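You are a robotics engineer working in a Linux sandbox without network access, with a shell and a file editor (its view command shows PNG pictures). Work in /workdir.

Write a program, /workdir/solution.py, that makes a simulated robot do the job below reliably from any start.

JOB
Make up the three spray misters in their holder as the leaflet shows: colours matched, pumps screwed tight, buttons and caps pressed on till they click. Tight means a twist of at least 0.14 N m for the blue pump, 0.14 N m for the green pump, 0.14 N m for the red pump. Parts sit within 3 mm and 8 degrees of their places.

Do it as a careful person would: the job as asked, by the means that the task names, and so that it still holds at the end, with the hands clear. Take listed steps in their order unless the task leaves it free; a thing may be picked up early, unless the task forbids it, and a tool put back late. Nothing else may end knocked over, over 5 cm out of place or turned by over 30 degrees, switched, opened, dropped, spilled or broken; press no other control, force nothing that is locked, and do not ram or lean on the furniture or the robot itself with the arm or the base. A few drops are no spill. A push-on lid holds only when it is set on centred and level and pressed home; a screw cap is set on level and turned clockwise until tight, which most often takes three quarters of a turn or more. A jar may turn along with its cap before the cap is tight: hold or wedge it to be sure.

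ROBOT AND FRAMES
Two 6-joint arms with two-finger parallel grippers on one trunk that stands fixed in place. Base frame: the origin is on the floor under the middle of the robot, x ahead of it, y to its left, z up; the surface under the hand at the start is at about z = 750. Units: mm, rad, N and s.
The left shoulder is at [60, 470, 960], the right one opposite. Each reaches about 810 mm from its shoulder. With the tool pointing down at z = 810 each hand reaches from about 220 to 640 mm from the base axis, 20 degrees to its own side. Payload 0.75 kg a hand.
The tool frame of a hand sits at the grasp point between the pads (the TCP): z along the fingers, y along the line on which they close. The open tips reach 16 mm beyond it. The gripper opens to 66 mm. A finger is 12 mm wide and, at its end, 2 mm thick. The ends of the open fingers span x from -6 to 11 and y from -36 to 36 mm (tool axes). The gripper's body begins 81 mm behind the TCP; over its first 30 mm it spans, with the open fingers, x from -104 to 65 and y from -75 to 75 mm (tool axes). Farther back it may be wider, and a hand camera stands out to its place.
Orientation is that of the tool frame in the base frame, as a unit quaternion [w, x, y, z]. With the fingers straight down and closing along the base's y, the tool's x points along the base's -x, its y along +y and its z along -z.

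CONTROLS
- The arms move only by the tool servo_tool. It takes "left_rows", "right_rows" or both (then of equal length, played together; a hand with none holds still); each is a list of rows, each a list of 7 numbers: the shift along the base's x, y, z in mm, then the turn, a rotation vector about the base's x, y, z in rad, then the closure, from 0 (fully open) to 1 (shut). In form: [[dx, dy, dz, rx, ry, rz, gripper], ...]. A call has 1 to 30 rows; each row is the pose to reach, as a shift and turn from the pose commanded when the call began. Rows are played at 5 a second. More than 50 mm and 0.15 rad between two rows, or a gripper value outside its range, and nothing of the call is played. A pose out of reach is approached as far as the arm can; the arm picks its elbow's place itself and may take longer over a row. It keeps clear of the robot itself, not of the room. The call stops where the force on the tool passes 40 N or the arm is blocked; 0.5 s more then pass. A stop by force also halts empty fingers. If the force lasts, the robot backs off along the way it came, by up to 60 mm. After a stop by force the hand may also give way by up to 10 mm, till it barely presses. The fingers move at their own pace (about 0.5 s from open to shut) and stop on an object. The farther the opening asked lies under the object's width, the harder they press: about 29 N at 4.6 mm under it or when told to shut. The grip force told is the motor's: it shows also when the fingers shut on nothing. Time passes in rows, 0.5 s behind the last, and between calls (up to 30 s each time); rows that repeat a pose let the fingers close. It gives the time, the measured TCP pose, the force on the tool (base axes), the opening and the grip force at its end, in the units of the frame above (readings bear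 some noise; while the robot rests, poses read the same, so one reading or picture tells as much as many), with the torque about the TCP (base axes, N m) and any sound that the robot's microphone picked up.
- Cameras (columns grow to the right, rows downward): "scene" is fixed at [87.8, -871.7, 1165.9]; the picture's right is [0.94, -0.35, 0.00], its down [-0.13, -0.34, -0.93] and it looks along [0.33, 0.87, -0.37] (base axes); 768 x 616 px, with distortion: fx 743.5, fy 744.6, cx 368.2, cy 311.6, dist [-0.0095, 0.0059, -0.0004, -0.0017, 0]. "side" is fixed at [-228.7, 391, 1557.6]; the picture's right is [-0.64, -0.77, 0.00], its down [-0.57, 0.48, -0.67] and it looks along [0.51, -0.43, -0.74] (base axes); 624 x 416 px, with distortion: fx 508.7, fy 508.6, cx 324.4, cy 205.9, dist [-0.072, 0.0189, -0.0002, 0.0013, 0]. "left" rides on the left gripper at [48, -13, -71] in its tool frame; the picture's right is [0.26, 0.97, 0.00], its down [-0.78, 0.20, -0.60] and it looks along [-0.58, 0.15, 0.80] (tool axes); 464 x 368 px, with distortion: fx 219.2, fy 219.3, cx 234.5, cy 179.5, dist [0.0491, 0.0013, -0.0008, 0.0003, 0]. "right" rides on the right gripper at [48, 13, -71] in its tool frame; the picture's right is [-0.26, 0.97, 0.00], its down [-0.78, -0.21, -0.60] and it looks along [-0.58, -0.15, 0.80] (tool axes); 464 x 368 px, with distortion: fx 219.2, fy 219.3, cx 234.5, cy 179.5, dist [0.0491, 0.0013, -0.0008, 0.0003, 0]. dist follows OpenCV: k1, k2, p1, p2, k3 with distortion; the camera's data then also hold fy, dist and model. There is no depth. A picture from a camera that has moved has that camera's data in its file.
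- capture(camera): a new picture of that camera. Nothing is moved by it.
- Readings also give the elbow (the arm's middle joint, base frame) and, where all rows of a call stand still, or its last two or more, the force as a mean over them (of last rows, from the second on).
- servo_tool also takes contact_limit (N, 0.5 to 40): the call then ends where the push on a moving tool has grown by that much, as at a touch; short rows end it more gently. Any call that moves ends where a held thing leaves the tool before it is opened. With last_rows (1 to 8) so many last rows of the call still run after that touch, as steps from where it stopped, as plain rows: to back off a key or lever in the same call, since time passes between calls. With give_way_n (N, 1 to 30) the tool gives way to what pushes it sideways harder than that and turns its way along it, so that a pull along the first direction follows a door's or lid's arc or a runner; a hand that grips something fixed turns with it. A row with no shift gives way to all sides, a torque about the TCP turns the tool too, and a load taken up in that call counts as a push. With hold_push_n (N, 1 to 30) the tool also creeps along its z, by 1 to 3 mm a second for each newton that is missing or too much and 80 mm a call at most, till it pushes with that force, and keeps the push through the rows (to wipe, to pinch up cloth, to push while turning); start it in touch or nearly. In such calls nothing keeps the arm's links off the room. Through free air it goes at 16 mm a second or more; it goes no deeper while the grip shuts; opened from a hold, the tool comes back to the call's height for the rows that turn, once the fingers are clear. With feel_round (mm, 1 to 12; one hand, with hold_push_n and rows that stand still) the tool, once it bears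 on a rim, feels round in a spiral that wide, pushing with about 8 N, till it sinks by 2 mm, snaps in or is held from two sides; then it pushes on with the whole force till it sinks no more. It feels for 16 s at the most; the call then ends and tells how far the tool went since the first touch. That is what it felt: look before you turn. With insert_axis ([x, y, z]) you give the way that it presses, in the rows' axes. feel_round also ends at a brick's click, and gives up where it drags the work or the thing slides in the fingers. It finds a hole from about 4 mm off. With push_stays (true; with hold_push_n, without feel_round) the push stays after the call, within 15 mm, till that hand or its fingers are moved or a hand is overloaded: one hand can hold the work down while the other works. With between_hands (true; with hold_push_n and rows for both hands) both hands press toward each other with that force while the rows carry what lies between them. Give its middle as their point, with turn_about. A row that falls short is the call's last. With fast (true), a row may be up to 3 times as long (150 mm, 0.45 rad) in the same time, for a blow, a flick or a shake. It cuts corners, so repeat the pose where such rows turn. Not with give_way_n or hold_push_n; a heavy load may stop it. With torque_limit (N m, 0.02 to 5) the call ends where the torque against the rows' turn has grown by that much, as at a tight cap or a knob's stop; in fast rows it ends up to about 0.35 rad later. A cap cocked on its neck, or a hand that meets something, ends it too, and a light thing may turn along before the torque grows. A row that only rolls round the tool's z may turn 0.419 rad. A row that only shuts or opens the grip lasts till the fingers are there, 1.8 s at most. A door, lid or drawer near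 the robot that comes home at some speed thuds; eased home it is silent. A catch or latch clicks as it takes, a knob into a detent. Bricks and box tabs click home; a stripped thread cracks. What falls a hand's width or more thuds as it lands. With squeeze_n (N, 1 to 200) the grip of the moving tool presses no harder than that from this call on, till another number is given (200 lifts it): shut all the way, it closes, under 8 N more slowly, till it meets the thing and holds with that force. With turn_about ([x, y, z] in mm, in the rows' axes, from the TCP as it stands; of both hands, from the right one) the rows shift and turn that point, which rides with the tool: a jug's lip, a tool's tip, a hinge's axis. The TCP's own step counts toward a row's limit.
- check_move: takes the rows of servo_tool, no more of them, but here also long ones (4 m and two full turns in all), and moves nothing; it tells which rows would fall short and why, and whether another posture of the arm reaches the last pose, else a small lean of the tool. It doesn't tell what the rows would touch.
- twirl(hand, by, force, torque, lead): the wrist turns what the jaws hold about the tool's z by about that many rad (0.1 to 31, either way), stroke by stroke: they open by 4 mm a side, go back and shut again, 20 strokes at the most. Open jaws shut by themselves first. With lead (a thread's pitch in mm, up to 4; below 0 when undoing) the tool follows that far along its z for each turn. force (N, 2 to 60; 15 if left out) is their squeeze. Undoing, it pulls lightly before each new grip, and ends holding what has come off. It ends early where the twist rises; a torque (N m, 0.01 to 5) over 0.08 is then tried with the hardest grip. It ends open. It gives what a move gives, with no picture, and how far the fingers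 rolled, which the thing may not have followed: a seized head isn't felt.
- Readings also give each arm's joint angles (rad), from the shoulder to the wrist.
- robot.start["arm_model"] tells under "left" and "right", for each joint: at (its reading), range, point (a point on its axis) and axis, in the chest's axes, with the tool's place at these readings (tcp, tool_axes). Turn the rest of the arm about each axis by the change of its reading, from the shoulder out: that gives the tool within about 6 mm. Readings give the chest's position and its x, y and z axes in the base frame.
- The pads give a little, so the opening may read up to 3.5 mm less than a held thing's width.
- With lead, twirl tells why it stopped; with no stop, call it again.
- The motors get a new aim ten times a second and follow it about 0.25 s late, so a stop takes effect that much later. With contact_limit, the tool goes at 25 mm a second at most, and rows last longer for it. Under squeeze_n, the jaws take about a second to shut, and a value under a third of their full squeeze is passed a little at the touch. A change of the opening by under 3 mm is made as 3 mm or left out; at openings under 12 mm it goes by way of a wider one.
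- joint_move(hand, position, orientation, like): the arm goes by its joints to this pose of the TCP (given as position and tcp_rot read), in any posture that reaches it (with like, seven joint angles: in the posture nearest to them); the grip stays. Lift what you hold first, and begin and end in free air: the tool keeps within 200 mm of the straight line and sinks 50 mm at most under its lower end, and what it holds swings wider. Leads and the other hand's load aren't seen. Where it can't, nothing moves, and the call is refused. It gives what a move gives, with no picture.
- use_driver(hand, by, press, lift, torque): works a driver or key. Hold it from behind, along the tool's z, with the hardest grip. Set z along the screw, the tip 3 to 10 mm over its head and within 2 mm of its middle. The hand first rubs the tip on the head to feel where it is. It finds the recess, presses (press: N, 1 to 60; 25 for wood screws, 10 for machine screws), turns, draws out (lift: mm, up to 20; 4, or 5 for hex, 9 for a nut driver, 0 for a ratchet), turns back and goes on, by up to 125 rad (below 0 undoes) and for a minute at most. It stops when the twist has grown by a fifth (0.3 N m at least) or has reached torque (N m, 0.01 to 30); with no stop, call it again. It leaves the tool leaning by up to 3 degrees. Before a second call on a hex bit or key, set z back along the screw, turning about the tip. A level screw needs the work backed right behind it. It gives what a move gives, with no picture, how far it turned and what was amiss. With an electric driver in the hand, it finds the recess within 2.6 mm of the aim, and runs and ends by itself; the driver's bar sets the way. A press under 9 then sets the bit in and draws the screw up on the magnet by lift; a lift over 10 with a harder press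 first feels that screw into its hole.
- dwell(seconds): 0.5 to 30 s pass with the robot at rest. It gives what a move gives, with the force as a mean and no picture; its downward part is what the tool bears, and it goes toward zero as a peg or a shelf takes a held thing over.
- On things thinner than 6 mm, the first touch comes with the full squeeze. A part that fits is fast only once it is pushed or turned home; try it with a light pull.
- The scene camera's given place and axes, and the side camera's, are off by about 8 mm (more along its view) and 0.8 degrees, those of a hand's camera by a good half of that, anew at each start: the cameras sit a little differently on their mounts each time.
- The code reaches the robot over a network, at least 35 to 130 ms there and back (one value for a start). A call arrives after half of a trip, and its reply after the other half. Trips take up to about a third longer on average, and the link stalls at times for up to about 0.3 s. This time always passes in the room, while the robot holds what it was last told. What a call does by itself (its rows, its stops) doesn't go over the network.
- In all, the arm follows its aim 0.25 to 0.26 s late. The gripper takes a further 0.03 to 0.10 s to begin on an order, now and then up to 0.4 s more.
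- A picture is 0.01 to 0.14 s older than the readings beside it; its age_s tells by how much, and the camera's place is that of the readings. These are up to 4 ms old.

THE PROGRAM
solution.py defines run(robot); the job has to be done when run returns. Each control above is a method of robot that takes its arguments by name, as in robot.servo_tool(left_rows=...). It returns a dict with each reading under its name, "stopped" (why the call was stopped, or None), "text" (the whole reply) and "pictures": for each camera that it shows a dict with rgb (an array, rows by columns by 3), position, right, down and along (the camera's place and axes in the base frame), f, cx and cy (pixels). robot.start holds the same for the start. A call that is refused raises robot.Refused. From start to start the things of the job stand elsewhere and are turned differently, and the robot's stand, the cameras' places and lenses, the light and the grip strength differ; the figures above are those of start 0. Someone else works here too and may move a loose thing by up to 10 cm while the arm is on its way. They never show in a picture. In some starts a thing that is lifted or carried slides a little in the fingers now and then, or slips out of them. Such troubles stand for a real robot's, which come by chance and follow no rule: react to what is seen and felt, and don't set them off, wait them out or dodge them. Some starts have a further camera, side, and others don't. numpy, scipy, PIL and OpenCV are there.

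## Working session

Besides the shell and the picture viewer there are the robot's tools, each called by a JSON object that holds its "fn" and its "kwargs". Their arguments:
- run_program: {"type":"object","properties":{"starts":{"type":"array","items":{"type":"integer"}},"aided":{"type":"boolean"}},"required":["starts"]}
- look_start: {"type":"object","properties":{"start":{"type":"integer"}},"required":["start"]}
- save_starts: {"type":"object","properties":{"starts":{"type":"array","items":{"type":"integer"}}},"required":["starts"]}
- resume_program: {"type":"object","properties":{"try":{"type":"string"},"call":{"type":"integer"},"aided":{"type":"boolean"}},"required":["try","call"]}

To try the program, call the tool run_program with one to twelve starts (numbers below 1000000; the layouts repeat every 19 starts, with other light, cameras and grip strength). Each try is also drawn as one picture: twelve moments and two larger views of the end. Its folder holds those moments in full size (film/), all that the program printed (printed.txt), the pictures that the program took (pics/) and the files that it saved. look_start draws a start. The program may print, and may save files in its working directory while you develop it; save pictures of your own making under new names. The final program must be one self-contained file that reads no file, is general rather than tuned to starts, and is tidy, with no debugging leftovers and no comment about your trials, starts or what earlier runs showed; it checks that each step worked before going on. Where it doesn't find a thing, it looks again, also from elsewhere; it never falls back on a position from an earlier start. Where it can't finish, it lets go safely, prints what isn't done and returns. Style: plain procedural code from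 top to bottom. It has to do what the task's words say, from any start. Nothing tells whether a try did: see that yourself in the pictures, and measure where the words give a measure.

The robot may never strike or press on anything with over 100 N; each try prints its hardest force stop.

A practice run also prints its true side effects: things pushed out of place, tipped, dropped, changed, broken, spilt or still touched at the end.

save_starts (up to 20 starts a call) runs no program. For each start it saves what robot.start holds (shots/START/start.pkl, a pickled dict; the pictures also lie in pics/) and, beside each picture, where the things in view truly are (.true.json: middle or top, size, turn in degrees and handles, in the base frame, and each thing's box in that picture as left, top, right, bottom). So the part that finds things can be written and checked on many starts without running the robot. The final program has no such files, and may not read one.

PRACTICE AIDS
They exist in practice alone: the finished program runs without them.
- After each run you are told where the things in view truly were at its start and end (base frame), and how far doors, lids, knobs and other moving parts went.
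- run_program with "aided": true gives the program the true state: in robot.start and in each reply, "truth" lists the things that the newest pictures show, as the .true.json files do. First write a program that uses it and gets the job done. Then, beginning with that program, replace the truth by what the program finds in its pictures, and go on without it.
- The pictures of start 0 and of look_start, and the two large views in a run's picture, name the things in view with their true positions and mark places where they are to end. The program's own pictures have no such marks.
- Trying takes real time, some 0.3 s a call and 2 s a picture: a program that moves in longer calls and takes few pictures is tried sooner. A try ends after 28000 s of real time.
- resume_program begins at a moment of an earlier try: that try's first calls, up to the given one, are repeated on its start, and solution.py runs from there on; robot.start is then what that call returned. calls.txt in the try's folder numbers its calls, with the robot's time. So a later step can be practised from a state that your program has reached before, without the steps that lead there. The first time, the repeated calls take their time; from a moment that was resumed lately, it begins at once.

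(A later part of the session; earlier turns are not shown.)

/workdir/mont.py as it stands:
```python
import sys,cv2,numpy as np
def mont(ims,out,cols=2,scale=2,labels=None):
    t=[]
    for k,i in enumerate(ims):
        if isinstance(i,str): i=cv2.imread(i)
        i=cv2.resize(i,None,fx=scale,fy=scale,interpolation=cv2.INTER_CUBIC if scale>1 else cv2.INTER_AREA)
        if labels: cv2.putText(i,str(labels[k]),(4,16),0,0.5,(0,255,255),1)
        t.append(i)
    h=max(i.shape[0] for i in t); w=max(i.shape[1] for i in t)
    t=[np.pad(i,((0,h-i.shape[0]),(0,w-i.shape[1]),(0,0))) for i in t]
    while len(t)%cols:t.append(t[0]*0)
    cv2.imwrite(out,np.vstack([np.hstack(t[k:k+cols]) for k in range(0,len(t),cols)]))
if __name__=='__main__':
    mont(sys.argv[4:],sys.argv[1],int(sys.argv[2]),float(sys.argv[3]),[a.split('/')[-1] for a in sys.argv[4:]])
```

```bash
cd /workdir/runs/011*; awk -F'[][]' '$2>333' log.txt | grep look | sed 's/  */ /g' | cut -c1-170; ls o02[0-3]*; python ../../mont.py ../../v/a.png 3 0.65 $(ls o0*.jpg | awk '$0>"o0209"' | head -3) $(ls o0*.jpg | awk '$0>"o0346"' | sed -n '1p;3p;4p;5p;7p;8p')
```

```text
[336] look r [ 421.4 -229.3 928.7] tub:0.85 tub:0.63 
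[339] look r [ 422.7 -232.7 912.7] tub:0.85 tub:0.64 
[345] look r [ 422.3 -232.6 892.5] tub:0.80 tub:0.67 
[350] look r [ 422.2 -233.6 887.7] tub:0.68 tub:0.66 held p=[ 1.7 0.1 11.3] ax=[-29.1 0.1]
[352] look r [ 417.5 -235. 909. ] tub:0.62 tub:0.71 held p=[ 1.5 0.3 11.5] ax=[-28.9 0.1]
[354] look r [ 414.4 -236.4 988.5] tub:0.52 held p=[ 1.5 0.3 11.5] ax=[-28.9 0.1]
[356] look r [ 404.7 66.7 1025.7] tub:0.61 held p=[ 1.3 0.2 11.9] ax=[-28.8 0. ]
[358] look r [ 406.3 67.4 1021.3] tub:0.59 held p=[ 1.1 0.2 12.3] ax=[-28.7 -0. ]
[360] look r [ 406.8 66.1 1007.7] tub:0.55 held p=[ 1.1 0.2 12.3] ax=[-28.7 -0. ]
[361] look r [ 406.8 66.1 1007.7] tub:0.56 held p=[ 1. 0.1 12.5] ax=[-28.5 -0.1]
[374] look r [404.6 63.4 924.7] tub:0.65 rinB:0.57 held p=[ 0.8 0.1 12.8] ax=[-28.4 -0.1]
[376] look r [405.1 63.9 925.4] tub:0.85 rinB:0.65 
[378] look r [405.7 63.1 951.2] tub:0.81 rinB:0.91 
[380] look r [ 433.2 -290.1 940.6] tub:0.86 tub:0.80 pumB:0.33 
[385] look r [ 429.5 -290.4 907.7] tub:0.83 tub:0.75 pumB:0.46 
[390] look r [ 428.9 -289.4 892.5] tub:0.81 tub:0.67 pumB:0.55 
[396] look r [ 429.5 -288.8 886.9] tub:0.54 tub:0.69 pumB:0.55 held p=[3.2 0. 8.8] ax=[0.1 0. ]
[398] look r [ 428.7 -289.2 911.5] tub:0.53 tub:0.76 pumB:0.57 held p=[3.2 0. 8.8] ax=[0.1 0. ]
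[400] look r [ 429.6 -290. 997.5] tub:0.56 tub:0.90 pumB:0.46 held p=[4.3 0.2 9.3] ax=[0.6 0.1]
[403] look r [ 360.2 -25.3 1025.4] tub:0.70 hol:0.75 botG:0.61 rinG:0.90 tub:0.94 held p=[4. 0.1 9.8] ax=[0.7 0. ]
o0202.jpg
o0204.jpg
o0206.jpg
o0209.jpg
o0215.jpg
o0219.jpg
o0236.jpg
o0238.jpg
```

View /workdir/v/a.png

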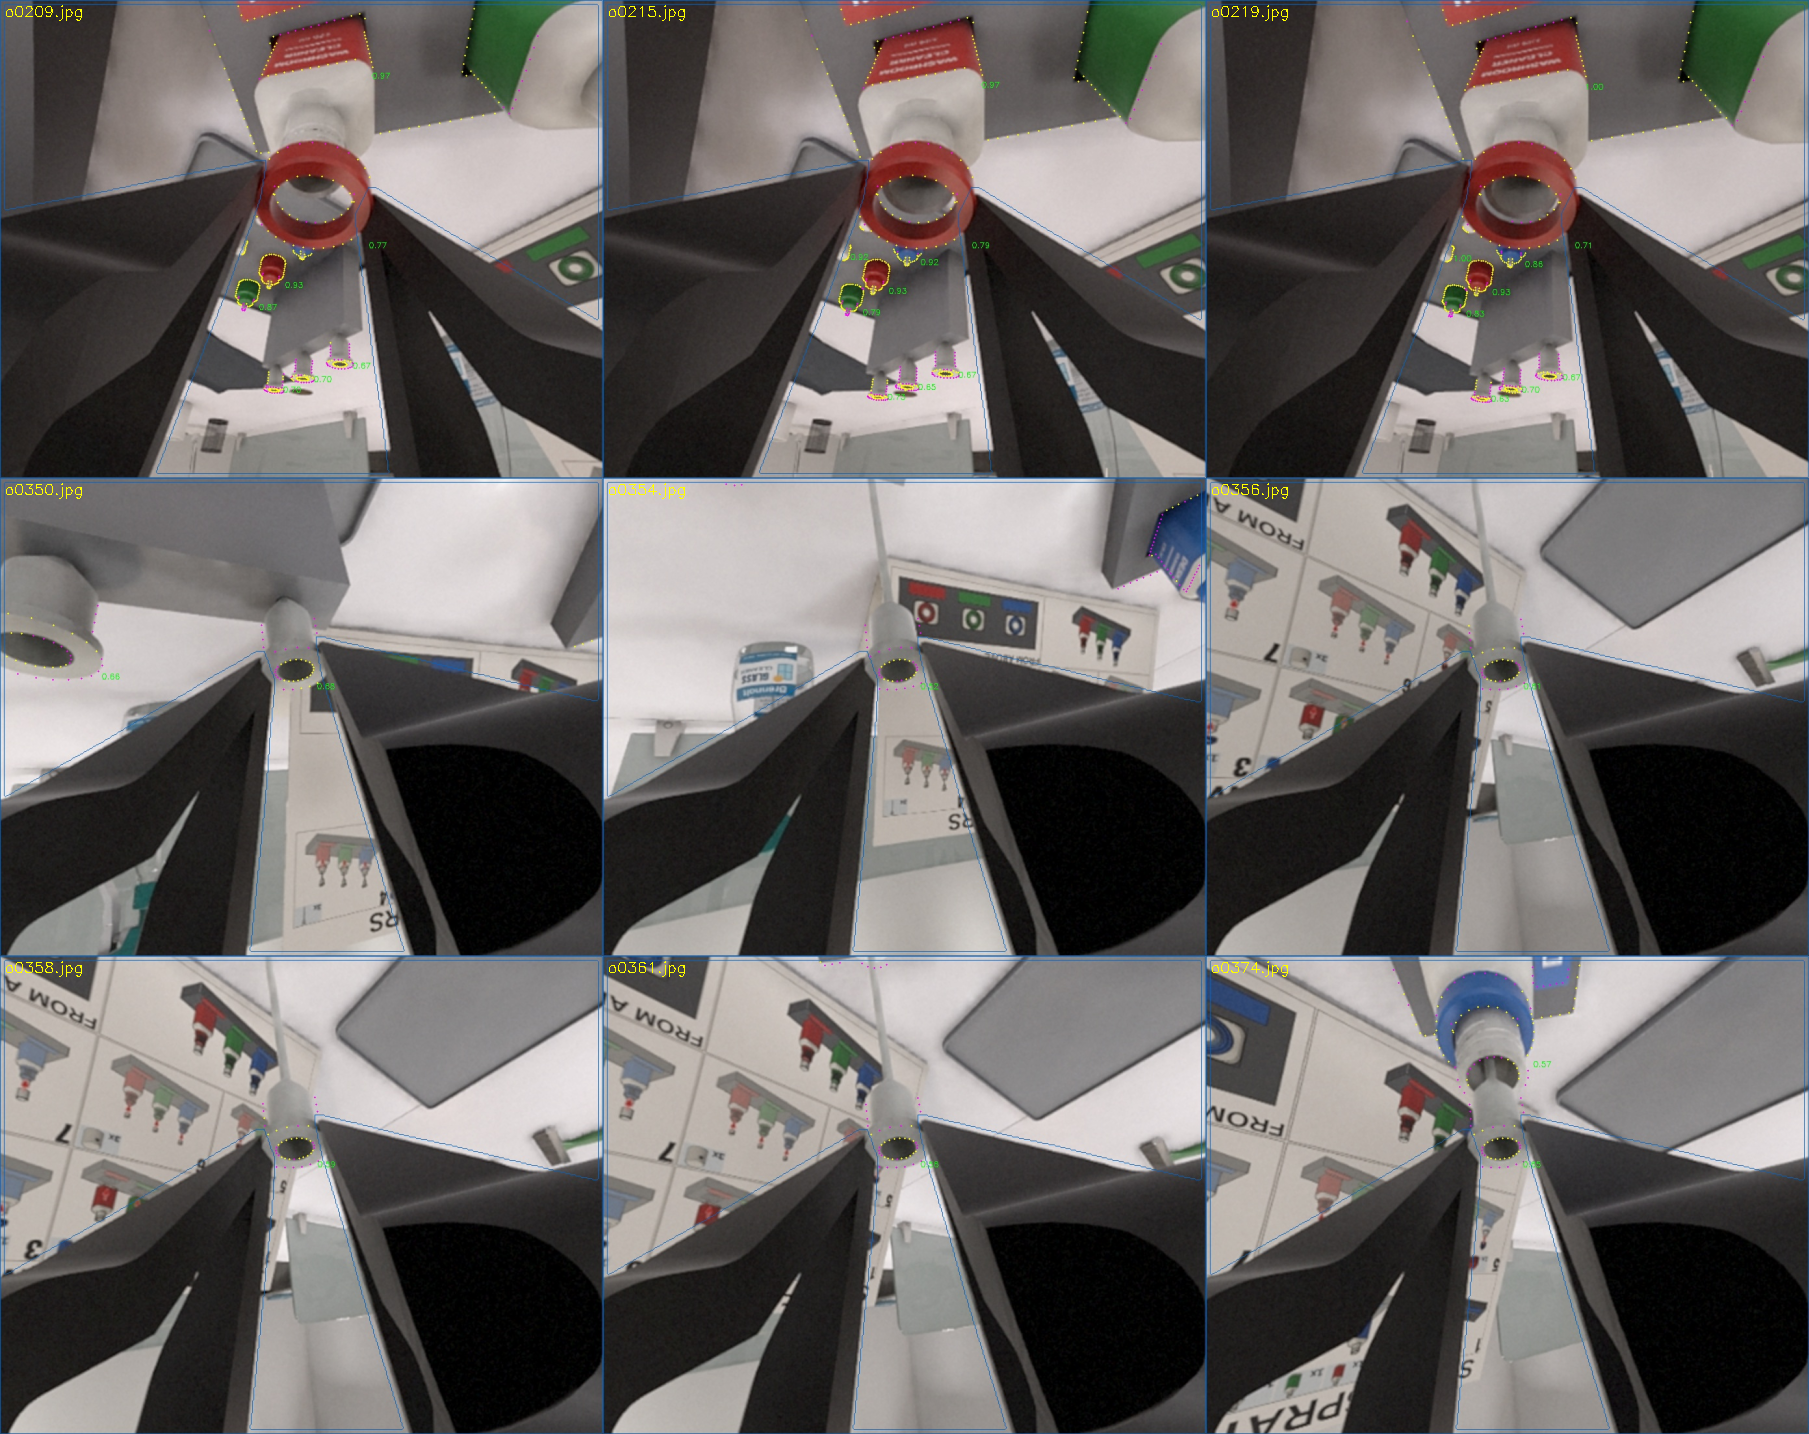

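```bash
cd /workdir && wc -l src/*.py dev/*.py && cat src/a_geo.py src/b_est.py
```

```text
   97 src/a_geo.py
  123 src/b_est.py
  215 src/c_vis.py
  203 src/d_look.py
  145 src/e_move.py
   52 src/f_survey.py
  109 src/g_ops.py
   60 dev/common.py
   11 dev/draw.py
   58 dev/m1.py
   16 dev/m2.py
   28 dev/t_off.py
 1117 total
"""Makes up three spray misters in their holder, guided by the two hand cameras.

Units are mm, rad and N; a pose is a 4 x 4 matrix. Every part is drawn about its upright z axis from its foot.
"""
from types import SimpleNamespace as Record

import cv2
import numpy as np
from scipy.spatial.transform import Rotation

RED, GREEN, BLUE, GREY = range(4)
COLOURS = {RED: 'red', GREEN: 'green', BLUE: 'blue'}
UP = np.array([0., 0., 1.])
TABLE, TRAY = 750., 753.8

HOLDER_SIZE, POCKET_SIZE, LABEL_SIZE = (310., 100., 34.), (50., 40.), (72., 20.)
POCKET_X, POCKET_Y, LABEL_Y = {BLUE: -100., GREEN: 0., RED: 100.}, 5., -34.
BOTTLE_HALF, BOTTLE_CORNER, SLEEVE = (23.8, 18.7), 6.8, (7.8, 79.1)

# The round bodies of each part as (radius, foot, top), and its bore.
DRUMS = dict(bottle=[(12., 94., 120.)], ring=[(17.55, 0., 7.3)], tube=[(8.6, 95., 112.5), (11.5, 112.5, 114.5)],
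             pump=[(14.7, 0., 18.2), (9.95, 18.2, 26.8), (2., 26.8, 36.7)], button=[(6.8, 0., 14.5)], cap=[(11., 0., 28.5)])
BORE = dict(bottle=8.95, ring=12.4, tube=5.9)

# The inner face of a finger in the tool frame: its two tip corners, the ways of its edges from there, the pad's middle.
TIP_A, TIP_B = np.array([7.98, .75, 16.8]), np.array([-1.92, .4, 15.8])
EDGE_A, EDGE_B = np.array([.197, .45, -1.]), np.array([-.35, .094, -1.])
PAD = np.array([3., 0., 10.])
OPEN = 66.


# ---------------------------------------------------------------- poses

def rot(w):
    return cv2.Rodrigues(np.asarray(w, float))[0]


def rotvec(R):
    return Rotation.from_matrix(R).as_rotvec()


def pose(p=(0, 0, 0), R=np.eye(3)):
    T = np.eye(4)
    T[:3, :3], T[:3, 3] = R, p
    return T


def inv(T):
    return pose(-T[:3, :3].T @ T[:3, 3], T[:3, :3].T)


def apply(T, points):
    return np.asarray(points, float) @ T[:3, :3].T + T[:3, 3]


def nudged(T, step):
    return pose(T[:3, 3] + step[:3], rot(step[3:]) @ T[:3, :3])


def between(A, B):
    """The step that takes pose A to pose B."""
    return np.r_[B[:3, 3] - A[:3, 3], rotvec(B[:3, :3] @ A[:3, :3].T)]


def raised(T, height):
    return pose(T[:3, 3] + height * UP, T[:3, :3])


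def unit(v):
    return v / np.maximum(np.linalg.norm(v, axis=-1, keepdims=True), 1e-12)


def heading(v):
    return np.arctan2(v[1], v[0])


def wrapped(angle, period=2 * np.pi):
    return (angle + period / 2) % period - period / 2


def carried(lever):
    """Turns a small step of a frame into the step of a frame fixed to it at this lever."""
    A = np.eye(6)
    A[:3, 3:] = np.cross(np.eye(3), lever).T
    return A


def both(R):
    return np.kron(np.eye(2), R)


def hand_pose(pad, azimuth, tilt=0.):
    """The tool with its pads at this point, closing level, its fingers leaning by tilt toward the azimuth."""
    R = rot(azimuth * UP) @ rot([0, np.pi - tilt, 0])
    return pose(np.asarray(pad, float) - R @ PAD, R)


# ---------------------------------------------------------------- what is known of arms and things
# One Kalman filter holds the errors of both arms' readings and the poses of all things.

JOINTS = [0, 1, 3, 4, 5, 6]
# Joint offsets, joint sag, shift and lean of the shoulder, offset of the tool, and a rest that changes with posture.
ARM_ERRORS = np.r_[[.04] * 6, [.03] * 4, [8.] * 3, [.01] * 2, [1.5] * 3, [.005] * 3, [.6] * 3, [.002] * 3]
POSTURE = slice(21, 27)


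def add_states(world, spread):
    n = len(world.cov)
    world.cov = np.pad(world.cov, (0, len(spread)))
    world.cov[n:, n:] = np.diag(np.square(spread))
    return slice(n, n + len(spread))


def new_hand(world, name):
    start = world.robot.start
    model, lens = start['arm_model'][name], start['pictures'][name]
    chest = np.array(start['chest position'])
    tool = pose(model['tcp'] + chest, Rotation.from_matrix(np.transpose(model['tool_axes'])).as_matrix())
    axes = Rotation.from_matrix(np.transpose([lens['right'], lens['down'], lens['along']])).as_matrix()
    hand = Record(kind='hand', parent=None, name=name, tool=tool, at=np.array(model['at'])[JOINTS], range=np.array(model['range'])[JOINTS],
                  axes=unit(np.array(model['axis'])[JOINTS]), points=np.array(model['point'])[JOINTS] + chest,
                  error=np.zeros(len(ARM_ERRORS)), states=add_states(world, ARM_ERRORS), lens=lens,
                  mount=inv(tool) @ pose(lens['position'], axes), closure=0., gap=OPEN, held=None,
                  sent=tool, sag=np.zeros(6), way=0.)
    hand.q, hand.shoulder = hand.at, hand.points[1]
    return hand


def chain(hand, q):
    """The tool's pose as the robot reads it at these joint angles, and its Jacobian."""
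    T, axes, points = np.eye(4), [], []
    for axis, point, angle in zip(hand.axes, hand.points, q - hand.at):
        axes.append(T[:3, :3] @ axis)
        points.append(apply(T, point))
        R = rot(axis * angle)
        T = T @ pose(point - R @ point, R)
    T = T @ hand.tool
    return T, np.vstack([np.cross(axes, T[:3, 3] - points).T, np.transpose(axes)])


def true_chain(hand, q):
    """The tool's true pose at these readings, and how it changes with the arm's errors."""
    e = hand.error
    load = chain(hand, q)[1][2, 1:5] / 500
    T, J = chain(hand, q + e[:6] + np.r_[0, e[6:10] * load, 0])
    lean = rot([e[13], e[14], 0])
    tool = e[15:21] + e[POSTURE]
    T = pose(hand.shoulder + e[10:13] - lean @ hand.shoulder, lean) @ T @ pose(tool[:3], rot(tool[3:]))
    return T, np.hstack([J, J[:, 1:5] * load, carried(T[:3, 3] - hand.shoulder)[:, :5], both(T[:3, :3]), both(T[:3, :3])])


def take_readings(world, hand, reply):
    angles = np.array(reply[hand.name + '_joint angles'])[JOINTS]
    w, x, y, z = reply[hand.name + '_tcp_rot']
    T, J = chain(hand, angles)
    miss = between(T, pose(reply[hand.name + '_position'], Rotation.from_quat([x, y, z, w]).as_matrix()))
    weight = 1 / np.r_[[.08] * 3, [8e-4] * 3] ** 2
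    q = angles + np.linalg.solve(J.T * weight @ J + np.eye(6) / 5e-4 ** 2, J.T * weight @ miss)
    kept = np.exp(-np.linalg.norm(q - hand.q) / 1.5)
    rest = np.arange(len(world.cov))[hand.states][POSTURE]
    hand.error[POSTURE] *= kept
    world.cov[rest] *= kept
    world.cov[:, rest] *= kept
    world.cov[rest, rest] += (1 - kept ** 2) * ARM_ERRORS[POSTURE] ** 2
    hand.q, hand.gap, hand.force = q, reply[hand.name + '_finger_gap'], np.array(reply[hand.name + '_ft_force'])


def new_thing(world, kind, colour, T, spread, parent=None):
    """A thing lies at T in its parent's frame: the room, the holder, a bottle or a hand."""
    thing = Record(kind=kind, colour=colour, T=T, parent=parent, support=None, hits=0, misses=0)
    spare = world.spare.pop() if world.spare else None
    thing.states = spare or add_states(world, spread)
    reset(world, thing, T, spread, parent)
    world.things.append(thing)
    return thing


def forget(world, thing):
    world.things[:] = [t for t in world.things if t is not thing]
    world.spare.append(thing.states)


def reset(world, thing, T, spread, parent):
    thing.T, thing.parent = T, parent
    world.cov[thing.states] = world.cov[:, thing.states] = 0
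    loosen(world, thing, spread)


def loosen(world, thing, spread):
    world.cov[thing.states, thing.states] += np.diag(np.square(spread))


def locate(world, thing):
    """A thing's pose in the room, and how it changes with the filter's states."""
    F = np.zeros((6, len(world.cov)))
    if thing is None:
        return np.eye(4), F
    if thing.kind == 'hand':
        T, F[:, thing.states] = true_chain(thing, thing.q)
        return T, F
    base, F = locate(world, thing.parent)
    T = base @ thing.T
    F = carried(T[:3, 3] - base[:3, 3]) @ F
    F[:, thing.states] += both(base[:3, :3])
    return T, F


def place_of(thing):
    if thing is None:
        return np.eye(4)
    return true_chain(thing, thing.q)[0] if thing.kind == 'hand' else place_of(thing.parent) @ thing.T


def correct(world, change):
    for hand in world.hands:
        hand.error += change[hand.states]
    for thing in world.things:
        thing.T = nudged(thing.T, change[thing.states])
```

```bash
cd /workdir && cat src/c_vis.py src/d_look.py
```

```text
# ---------------------------------------------------------------- outlines
# An outline has a row for each edge point: place, tangent, way to the duller side, picture channel, weight.

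def segment(a, b, out, channel, step=4., weight=1., trim=1.5):
    along = unit(b - a)
    n = max(2, round(np.linalg.norm(b - a) / step))
    return np.c_[np.linspace(a + along * trim, b - along * trim, n), np.tile([*along, *out, channel, weight], (n, 1))]


def rectangle(middle, size, sign, channel, step=4.):
    corners = middle + np.array([(-1, -1, 0), (1, -1, 0), (1, 1, 0), (-1, 1, 0)]) * [size[0] / 2, size[1] / 2, 0]
    return [segment(a, b, sign * np.cross(unit(b - a), UP), channel, step, trim=2.5)
            for a, b in zip(corners, np.roll(corners, -1, 0))]


def arc(radius, z, angles, sign, channel, weight=1.):
    out = np.c_[np.cos(angles), np.sin(angles), 0 * angles]
    return np.c_[radius * out + z * UP, np.cross(UP, out), sign * out, np.tile([channel, weight], (len(out), 1))]


def round_about(eye, radius, count):
    """Angles round the z axis, which of them face the eye, and the two at which a drum is grazed."""
    half = np.arccos(min(1, radius / max(np.hypot(*eye[:2]), 1e-6)))
    angles = (np.arange(count) + .5) / count * 2 * np.pi - np.pi
    return heading(eye) + angles, np.abs(angles) < half, heading(eye) + np.array([-half, half] if half > .3 else [])


def drum_outline(eye, drum, channel, count=24, foot=1., top=1., sides=1.):
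    radius, z0, z1 = drum
    angles, near, grazed = round_about(eye, radius, count)
    edges = [arc(radius, z1, angles[near != (eye[2] > z1)], 1, channel, top),
             arc(radius, z0, angles[near != (eye[2] < z0)], 1, channel, foot)]
    for angle in grazed if z1 - z0 > 4 else []:
        out = np.array([np.cos(angle), np.sin(angle), 0])
        edges.append(segment(radius * out + z0 * UP, radius * out + z1 * UP, out, channel, 3., sides))
    return edges


def holder_outline(eye):
    top, edges = HOLDER_SIZE[2], []
    for colour, x in POCKET_X.items():
        edges += rectangle([x, POCKET_Y, top], POCKET_SIZE, -1, GREY) + rectangle([x, LABEL_Y, top], LABEL_SIZE, 1, colour)
    return edges + [e for e in rectangle(top * UP, HOLDER_SIZE, -1, GREY, 6.) if (e[0, :3] - eye) @ e[0, 6:9] < 0]


def sleeve_outline(eye, colour):
    half, edges = np.array([*BOTTLE_HALF, 0]), [np.zeros((0, 11))]
    for corner in (1, 1, 0), (-1, 1, 0), (-1, -1, 0), (1, -1, 0):
        middle = (half - BOTTLE_CORNER) * corner
        for angle in round_about(eye - middle, BOTTLE_CORNER, 1)[2]:
            out = np.array([np.cos(angle), np.sin(angle), 0])
            if min((out * corner)[:2]) > 0:
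                foot = middle + BOTTLE_CORNER * out
                edges.append(segment(foot + SLEEVE[0] * UP, foot + SLEEVE[1] * UP, out, colour, 6., trim=5.))
    for out in np.vstack([np.eye(3)[:2], -np.eye(3)[:2]]):
        face, along = out * half, np.cross(UP, out) * (half - BOTTLE_CORNER)
        if (eye - face) @ out > 8:
            edges += [segment(face - along + z * UP, face + along + z * UP, way * UP, colour, 3., trim=0.)
                      for z, way in zip(SLEEVE, (-1, 1))]
    return edges


def outline(kind, colour, eye):
    """The edges of a thing as seen from this point of its own frame."""
    drums = DRUMS.get(kind)
    if kind == 'holder':
        edges = holder_outline(eye)
    elif kind == 'bottle':
        edges = drum_outline(eye, drums[0], GREY, foot=0, top=.3, sides=0) + (sleeve_outline(eye, colour) if colour in COLOURS else [])
    elif kind == 'ring':
        angles, near, _ = round_about(eye, BORE[kind], 24)
        edges = drum_outline(eye, drums[0], colour, 32) \
            + [arc(BORE[kind], drums[0][2], angles[near], -1, colour), arc(BORE[kind], 0, angles[~near], -1, colour)]
    elif kind == 'tube':
        edges = drum_outline(eye, drums[0], GREY, foot=0, top=0, sides=.5) \
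            + [arc(drums[1][0], drums[1][2], round_about(eye, 0, 24)[0], 1, GREY, .5)]
    elif kind == 'pump':
        edges = drum_outline(eye, drums[0], colour, 32) + drum_outline(eye, drums[1], colour, foot=0) \
            + drum_outline(eye, drums[2], GREY, 8, foot=0, top=.5, sides=.5)
    else:
        edges = drum_outline(eye, drums[0], GREY)
        if kind == 'cap':
            angles, near, _ = round_about(eye, drums[0][0], 24)
            edges.append(arc(drums[0][0], drums[0][2], angles[near], 1, GREY))
    if kind in ('bottle', 'tube'):
        edges.append(arc(BORE[kind], drums[-1][2], round_about(eye, 0, 24)[0], -1, GREY))
    edges = np.vstack(edges)
    return edges[edges[:, 10] > 0]


def solids(kind):
    """What a thing hides, as (radius or half sizes, foot, top)."""
    if kind == 'holder':
        return [((HOLDER_SIZE[0] / 2, HOLDER_SIZE[1] / 2), 0., HOLDER_SIZE[2])]
    if kind == 'rack':
        return [((85., 12.), 0., 95.)]
    if kind == 'bottle':
        return [(BOTTLE_HALF, 0., 86.), (12., 86., 120.)]
    return DRUMS[kind]


def hidden(solid, eye, points, grow):
    size, z0, z1 = solid
    ray = points - eye
    ray[np.abs(ray) < 1e-9] = 1e-9
    slabs = [(2, z0, z1)] + ([] if np.isscalar(size) else [(k, -size[k], size[k]) for k in (0, 1)])
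    spans = [np.sort([(low - grow - eye[k]) / ray[:, k], (high + grow - eye[k]) / ray[:, k]], 0) for k, low, high in slabs]
    if np.isscalar(size):
        a, b = ray[:, 0] ** 2 + ray[:, 1] ** 2, ray[:, :2] @ eye[:2]
        root = np.sqrt(np.maximum(b * b - a * (eye[:2] @ eye[:2] - (size + grow) ** 2), 0))
        spans.append([(-b - root) / a, (-b + root) / a])
    enter, leave = np.max(spans, 0)[0], np.min(spans, 0)[1]
    return (enter < leave) & (leave > 0) & (enter < 1)


# ---------------------------------------------------------------- pictures

def pixels(lens, points):
    depth = np.maximum(points[..., 2], 1.)
    x, y = np.clip(points[..., 0] / depth, -2, 2), np.clip(points[..., 1] / depth, -2, 2)
    k1, k2, p1, p2, k3 = map(float, lens['dist'])
    r2 = x * x + y * y
    scale = 1 + r2 * (k1 + r2 * (k2 + r2 * k3))
    return np.stack([lens['f'] * (x * scale + 2 * p1 * x * y + p2 * (r2 + 2 * x * x)) + lens['cx'],
                     lens['fy'] * (y * scale + p1 * (r2 + 2 * y * y) + 2 * p2 * x * y) + lens['cy']], -1)


def sample(image, at):
    at = at.astype(np.float32)
    return cv2.remap(image, at[..., 0], at[..., 1], cv2.INTER_LINEAR, borderMode=cv2.BORDER_REPLICATE)


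def channels(rgb):
    """Redness, greenness, blueness and brightness, with the brightest surfaces taken as white."""
    image = rgb.astype(np.float32)
    spots = cv2.blur(image, (5, 5))[::4, ::4].reshape(-1, 3)
    image *= 200 / np.maximum(np.median(spots[spots.min(1) >= np.percentile(spots.min(1), 90)], 0), 1)
    grey = image.mean(2, keepdims=True)
    return cv2.GaussianBlur(np.concatenate([1.5 * (image - grey), grey], 2), (0, 0), .7)


def blind_spots(hand):
    """The picture's border and what the fingers cover."""
    mask = np.ones(hand.lens['rgb'].shape[:2], np.uint8)
    mask[1:-1, 1:-1] = 0
    face = np.vstack([np.linspace(TIP_A + EDGE_A * 60, TIP_A, 8), np.linspace(TIP_B, TIP_B + EDGE_B * 90, 10)]) + [0, hand.gap / 2, 0]
    for side in -1, 1:
        at = pixels(hand.lens, apply(inv(hand.mount), face * [1, side, 1]))
        far = at[0] + unit(at[0] - at[1]) * 400
        cv2.fillPoly(mask, [np.vstack([at, [at[-1, 0], 900], [far[0], 900], far]).round().astype(np.int32)], 1)
    return cv2.dilate(mask, np.ones((7, 7), np.uint8)).astype(np.float32)


def take_picture(world, hand):
    rgb = world.robot.capture(camera=hand.name)['pictures'][hand.name]['rgb']
    return Record(hand=hand, rgb=rgb, image=channels(rgb), blind=blind_spots(hand))


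def camera_of(hand):
    return place_of(hand) @ hand.mount


def in_picture(lens, seen, edges):
    """Where the edges fall, their normals there, and how many pixels they move per mm in the camera's axes."""
    points = apply(seen, edges[:, :3])
    at = pixels(lens, points)
    slope = np.stack([pixels(lens, points + step) - at for step in .01 * np.eye(3)], -1) / .01
    normal = unit(np.einsum('nij,nj->ni', slope, edges[:, 3:6] @ seen[:3, :3].T))[:, ::-1] * [1, -1]
    gain = np.einsum('ni,nij->nj', normal, slope)
    sign = np.sign(np.einsum('nj,nj->n', gain, edges[:, 6:9] @ seen[:3, :3].T))[:, None]
    return at, normal * sign, gain * sign


def find_edges(image, at, normal, channel, reach):
    """How far along its normal each edge is found, and how clearly."""
    steps = np.arange(-reach - 1.5, reach + 1.51, .5)
    rows = np.arange(len(at))
    line = at[:, None] + normal[:, None] * steps[:, None]
    across = (normal[:, ::-1] * [1, -1])[:, None]
    profile = sum(sample(image, line + across * k)[rows, :, channel.astype(int)] for k in (-1, 0, 1)) / 3
    fall = (profile[:, :-4] - profile[:, 4:]) / 2
    peak = (fall[:, 1:-1] >= fall[:, :-2]) & (fall[:, 1:-1] > fall[:, 2:])
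    score = peak * np.sqrt(np.maximum(fall[:, 1:-1], 0)) * np.exp(-.5 * (steps[3:-3] / reach) ** 2)
    best = score.argmax(1) + 1
    a, b, c = fall[rows, best - 1], fall[rows, best], fall[rows, best + 1]
    found = (score.max(1) > 0) & (b > 2)
    return found * (steps[2:-2][best] + .25 * (a - c) / np.minimum(a - 2 * b + c, -1e-6)), found * b * b / (b * b + 25)


def fit_mount(hand, pictures):
    """Finds where the camera sits on the hand, from the open fingers against the brightest of these pictures."""
    grey = np.percentile([rgb.mean(2) for rgb in pictures], 85, axis=0).astype(np.float32)
    image = cv2.merge([cv2.GaussianBlur(grey, (0, 0), .8)] * 4)
    edges = []
    for side in -1, 1:
        a, b = (TIP_A + [0, OPEN / 2, 0]) * [1, side, 1], (TIP_B + [0, OPEN / 2, 0]) * [1, side, 1]
        edges += [segment(a, a + 40 * EDGE_A * [1, side, 1], [0, -side, 0], GREY, 2.5, trim=2.), segment(a, b, -UP, GREY, 2.5, trim=2.5),
                  segment(b, b + 62 * EDGE_B * [1, side, 1], [0, side, 0], GREY, 3., trim=3.)]
    edges = np.vstack(edges)
    normal = in_picture(hand.lens, inv(hand.mount), edges)[1]
    shifts = np.mgrid[-9:9.1:.75, -9:9.1:.75, -16:16.1:1.].reshape(3, -1).T
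    at = pixels(hand.lens, apply(inv(hand.mount), edges[:, :3]) - shifts[:, None])
    soft = cv2.GaussianBlur(np.log(np.clip(grey, 30, 160)), (0, 0), 2)
    mount = hand.mount @ pose(shifts[(sample(soft, at - normal) - sample(soft, at + normal)).sum(1).argmax()])
    prior = np.diag(1 / np.r_[[4.] * 3, [.005] * 3] ** 2)
    for reach in 5, 4, 3, 2, 2, 2:
        at, normal, gain = in_picture(hand.lens, inv(mount), edges)
        miss, clear = find_edges(image, at, normal, edges[:, 9], reach)
        gain = gain @ mount[:3, :3].T
        J = -np.c_[gain, np.cross(edges[:, :3] - mount[:3, 3], gain)]
        weight = clear * (at[:, 1] < len(grey) - 5) / (1 + (5 * miss / reach) ** 2) / .5 ** 2
        mount = nudged(mount, np.linalg.solve(J.T * weight @ J + prior, J.T * weight @ miss + prior @ between(mount, hand.mount)))
    hand.mount = mount


# ---------------------------------------------------------------- matching outlines to pictures

ON_TRAY = np.array([30., 30., .7, .004, .004, .2])
SLID_ON_TOP = np.array([3., 3., 0., 0., 0., .04])
SLID_IN_HAND = np.array([2., .3, 3., .02, .08, .06])
EDGE_ERROR = np.diag(np.r_[[.15] * 3, [.004] * 3] ** 2)
GOOD_SUPPORT = .55


def root_of(thing):
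    return thing if thing.parent is None else root_of(thing.parent)


def visible_edges(world, view, kind, colour, T, thing=None):
    """The edges of a thing at T that this view can show, and their share of all its edges."""
    camera = camera_of(view.hand)
    eye = camera[:3, 3]
    edges = outline(kind, colour, apply(inv(T), eye))
    points = apply(T, edges[:, :3])
    seen = apply(inv(camera), points)
    free = (seen[:, 2] > 20) & (sample(view.blind, pixels(view.hand.lens, seen)[None])[0] == 0)
    covers = [(kind, T, -.4)] * (kind not in ('bottle', 'ring'))
    for other in world.things if free.any() else []:
        if other is not thing:
            joined = other.kind == 'holder' or thing is not None and root_of(other) is root_of(thing)
            covers.append((other.kind, place_of(other), -.4 if joined else 1.))
    for other, at, grow in covers:
        if np.linalg.norm(at[:2, 3] - T[:2, 3]) < 260:
            for solid in solids(other):
                free &= ~hidden(solid, apply(inv(at), eye), apply(inv(at), points), grow)
    return edges[free], edges[free, 10].sum() / edges[:, 10].sum()


def contrast(view, at, normal, edges):
    """How well each of many placings of an outline lies on edges of the picture, from -1 to 1."""
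    fall = sample(view.image, at - 1.2 * normal) - sample(view.image, at + 1.2 * normal)
    fall = fall[:, np.arange(len(edges)), edges[:, 9].astype(int)]
    weight = (sample(view.blind, at) == 0) * edges[:, 10]
    return (np.tanh(fall / 16) * weight).sum(1) / np.maximum(weight.sum(1), .7 * edges[:, 10].sum())


def match(view, T, edges, cov):
    """Fits edges to the picture, starting from T with this uncertainty.

    Gives the step found, the information and gradient that the picture holds on it, and the share of edges met.
    """
    lens, camera = view.hand.lens, camera_of(view.hand)
    step, shift, reaches = np.zeros(6), np.zeros(2), None
    while reaches != []:
        now = nudged(T, step)
        at, normal, gain = in_picture(lens, inv(camera) @ now, edges)
        gain = gain @ camera[:3, :3].T
        J = np.c_[gain, np.cross(edges[:, :3] @ now[:3, :3].T, gain)]
        if reaches is None:
            spread = np.sqrt(np.percentile(np.einsum('ni,ij,nj->n', J, cov, J), 90)) + .5
            reaches = [8, 8, 6, 4, 3, 2, 2] if spread > 8 and len(edges) > 100 else [4, 4, 3, 2, 2]
            span = min(round(2 * spread), 30)
            shifts = 1.5 * np.mgrid[-span:span + 1, -span:span + 1].reshape(2, -1).T
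            few = slice(None, None, len(edges) // 100 + 1)
            score = contrast(view, at[few] + shifts[:, None], normal[few], edges[few])
            shift = shifts[(score - .02 * (shifts ** 2).sum(1) / spread ** 2).argmax()]
        reach = reaches.pop(0)
        miss, clear = find_edges(view.image, at + shift, normal, edges[:, 9], reach)
        weight = clear * edges[:, 10] / (1 + (4 * miss / reach) ** 2) / (reach / 4) ** 2
        info, pull = J.T * weight @ J, J.T * weight @ (miss + normal @ shift + J @ step)
        step, shift = cov @ np.linalg.solve(np.eye(6) + info @ cov, pull), np.zeros(2)
    return step, info, pull, np.average((clear > .25) & (np.abs(miss) < .9), weights=edges[:, 10])


def observe(world, view, thing):
    """Measures one thing in a picture. Its support is left None where too little of it can be seen."""
    T, F = locate(world, thing)
    edges, share = visible_edges(world, view, thing.kind, thing.colour, T, thing)
    thing.support = None
    if len(edges) < 12 or share < .3 or np.linalg.norm(T[:3, 3] - camera_of(view.hand)[:3, 3]) > 520:
        return
    tool, G = locate(world, view.hand)
    F = F - carried(T[:3, 3] - tool[:3, 3]) @ G
    slide = SLID_IN_HAND if root_of(thing).kind == 'hand' else SLID_ON_TOP * (1 if thing.parent is None else .3)
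    cov, slack = F @ world.cov @ F.T, F[:, thing.states] * slide ** 2 @ F[:, thing.states].T
    step, info, pull, thing.support = match(view, T, edges, cov + slack + EDGE_ERROR)
    if thing.support < GOOD_SUPPORT:
        thing.misses += thing.support < .35
        return
    thing.hits += 1

    def misfit(prior):
        A = np.eye(6) + info @ (prior + EDGE_ERROR)
        return np.linalg.slogdet(A)[1] - pull @ (prior + EDGE_ERROR) @ np.linalg.solve(A, pull)

    if misfit(cov) > misfit(cov + slack) + 12:
        loosen(world, thing, slide)
        cov = cov + slack
    gain = world.cov @ F.T @ np.linalg.inv(np.eye(6) + info @ (cov + EDGE_ERROR))
    world.cov = world.cov - gain @ info @ F @ world.cov
    world.cov = (world.cov + world.cov.T) / 2
    correct(world, gain @ pull)


def study(world, view):
    """Measures all known things in a picture, the most telling first."""
    order = ['holder', 'bottle', 'pump', 'ring', 'tube', 'button', 'cap']
    for thing in sorted((t for t in world.things if t.kind in order), key=lambda t: order.index(t.kind)):
        observe(world, view, thing)
    return view


def look(world, hand):
    return study(world, take_picture(world, hand))


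def seen(thing):
    return thing.support is not None and thing.support >= GOOD_SUPPORT


# ---------------------------------------------------------------- finding things

def spots_on_level(view, z):
    """A point of the level z for every other pixel, as far as the table's working part goes."""
    lens, camera = view.hand.lens, camera_of(view.hand)
    v, u = np.nonzero(view.blind[::2, ::2] == 0)
    rays = np.c_[(2 * u - lens['cx']) / lens['f'], (2 * v - lens['cy']) / lens['fy'], np.ones(len(u))] @ camera[:3, :3].T
    rays = rays[unit(rays)[:, 2] < -.45]
    spots = camera[:3, 3] + rays * (z - camera[2, 3]) / rays[:, 2:]
    return spots[(spots[:, 0] > 150) & (spots[:, 0] < 720) & (np.abs(spots[:, 1]) < 680)]


def round_guesses(view, kind, colour, foot):
    """The likeliest places of an upright round part whose foot is at this height."""
    lens, camera = view.hand.lens, camera_of(view.hand)
    top = DRUMS[kind][-1][2]
    if camera[2, 3] < foot + top + 30:
        return []
    spots = spots_on_level(view, foot + top)[:32000] - top * UP
    edges = outline(kind, colour, np.array([150., 0., 400.]))
    edges = edges[::len(edges) // 30 + 1]
    ahead = unit((camera[:3, 3] - spots) * [1, 1, 0])
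    axes = np.stack([ahead, np.cross(UP, ahead), 0 * ahead + UP], 1) @ camera[:3, :3]
    axes, origins = axes.astype(np.float32), apply(inv(camera), spots).astype(np.float32)[:, None]
    at, along, out = [pixels(lens, origins + points.astype(np.float32) @ axes)
                      for points in (edges[:, :3], edges[:, :3] + .5 * edges[:, 3:6], edges[:, :3] + .5 * edges[:, 6:9])]
    normal = unit(along - at)[..., ::-1] * np.float32([1, -1])
    score = contrast(view, at, normal * np.sign((normal * (out - at)).sum(-1, keepdims=True)), edges) if len(spots) else []
    guesses = []
    while len(guesses) < 5 and len(spots) and score.max() > .35:
        guesses.append(pose(spots[score.argmax()]))
        score[np.linalg.norm(spots - guesses[-1][:3, 3], axis=1) < 20] = 0
    return guesses


def sleeve_guess(world, view, T):
    """The colour and pose of the bottle whose neck was found at T."""
    best = (0., None, T)
    for colour in COLOURS:
        for yaw in np.radians(np.arange(0, 180, 6)):
            turned = T @ pose(R=rot(yaw * UP))
            edges = np.vstack(sleeve_outline(apply(inv(turned), camera_of(view.hand)[:3, 3]), colour))
            at, normal, _ = in_picture(view.hand.lens, inv(camera_of(view.hand)) @ turned, edges)
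            score = contrast(view, at[None], normal[None], edges)[0] if len(edges) else 0
            if score > best[0]:
                best = (score, colour, turned)
    return best[1:]


def holder_guesses(view):
    """Two poses of the holder for each patch of colour that has a label's size."""
    grid = np.stack([*np.meshgrid(np.arange(150, 720, 2.), np.arange(-450, 450, 2.)), np.full((450, 285), TABLE + HOLDER_SIZE[2])], -1)
    at = pixels(view.hand.lens, apply(inv(camera_of(view.hand)), grid))
    level = cv2.blur(sample(view.image, at), (3, 3)) * (sample(view.blind, at) == 0)[..., None]
    guesses = []
    for colour, x in POCKET_X.items():
        for least in 8, 16:
            patches = ((level[..., colour] > least) & (level[..., :3].argmax(2) == colour)).astype(np.uint8)
            patches = cv2.morphologyEx(patches, cv2.MORPH_CLOSE, np.ones((3, 3), np.uint8))
            for contour in cv2.findContours(patches, cv2.RETR_EXTERNAL, cv2.CHAIN_APPROX_SIMPLE)[0]:
                middle, size, angle = cv2.minAreaRect(2. * contour.astype(np.float32))
                if 55 < max(size) < 92 and 12 < min(size) < 32:
                    for yaw in np.radians(angle + 90 * (size[1] > size[0]) + np.array([0, 180])):
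                        guesses.append(pose(grid[0, 0] * [1, 1, 0] + [*middle, TABLE], rot(yaw * UP)) @ pose([-x, -LABEL_Y, 0]))
    return guesses


def candidates(world, view, kind, colour):
    """Unknown things of a kind in this view as (support, colour, pose), the clearest first."""
    foot = dict(holder=TABLE, tube=760.5).get(kind, TRAY)
    if kind == 'holder':
        guesses = [(None, T) for T in holder_guesses(view)]
    elif kind == 'bottle':
        guesses = [sleeve_guess(world, view, T) for T in round_guesses(view, kind, None, foot)]
        guesses = [(c, T) for c, T in guesses if c is not None and colour in (c, None)]
    else:
        guesses = [(colour, T) for T in round_guesses(view, kind, colour, foot)]
    found = []
    for colour, T in guesses:
        edges, share = visible_edges(world, view, kind, colour, T)
        if share > (.4 if kind in ('holder', 'bottle') else .6):
            spread = [6, 6, 12, .04, .04, .06] if kind == 'holder' else [2, 2, 6, .03, .03, .08]
            step, _, _, support = match(view, T, edges, np.diag(np.square(spread)))
            if support > GOOD_SUPPORT + .1:
                found.append((support, colour, nudged(T, step * [0, 0, 0, 0, 0, 1])))
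    return sorted(found, key=lambda f: -f[0])
```

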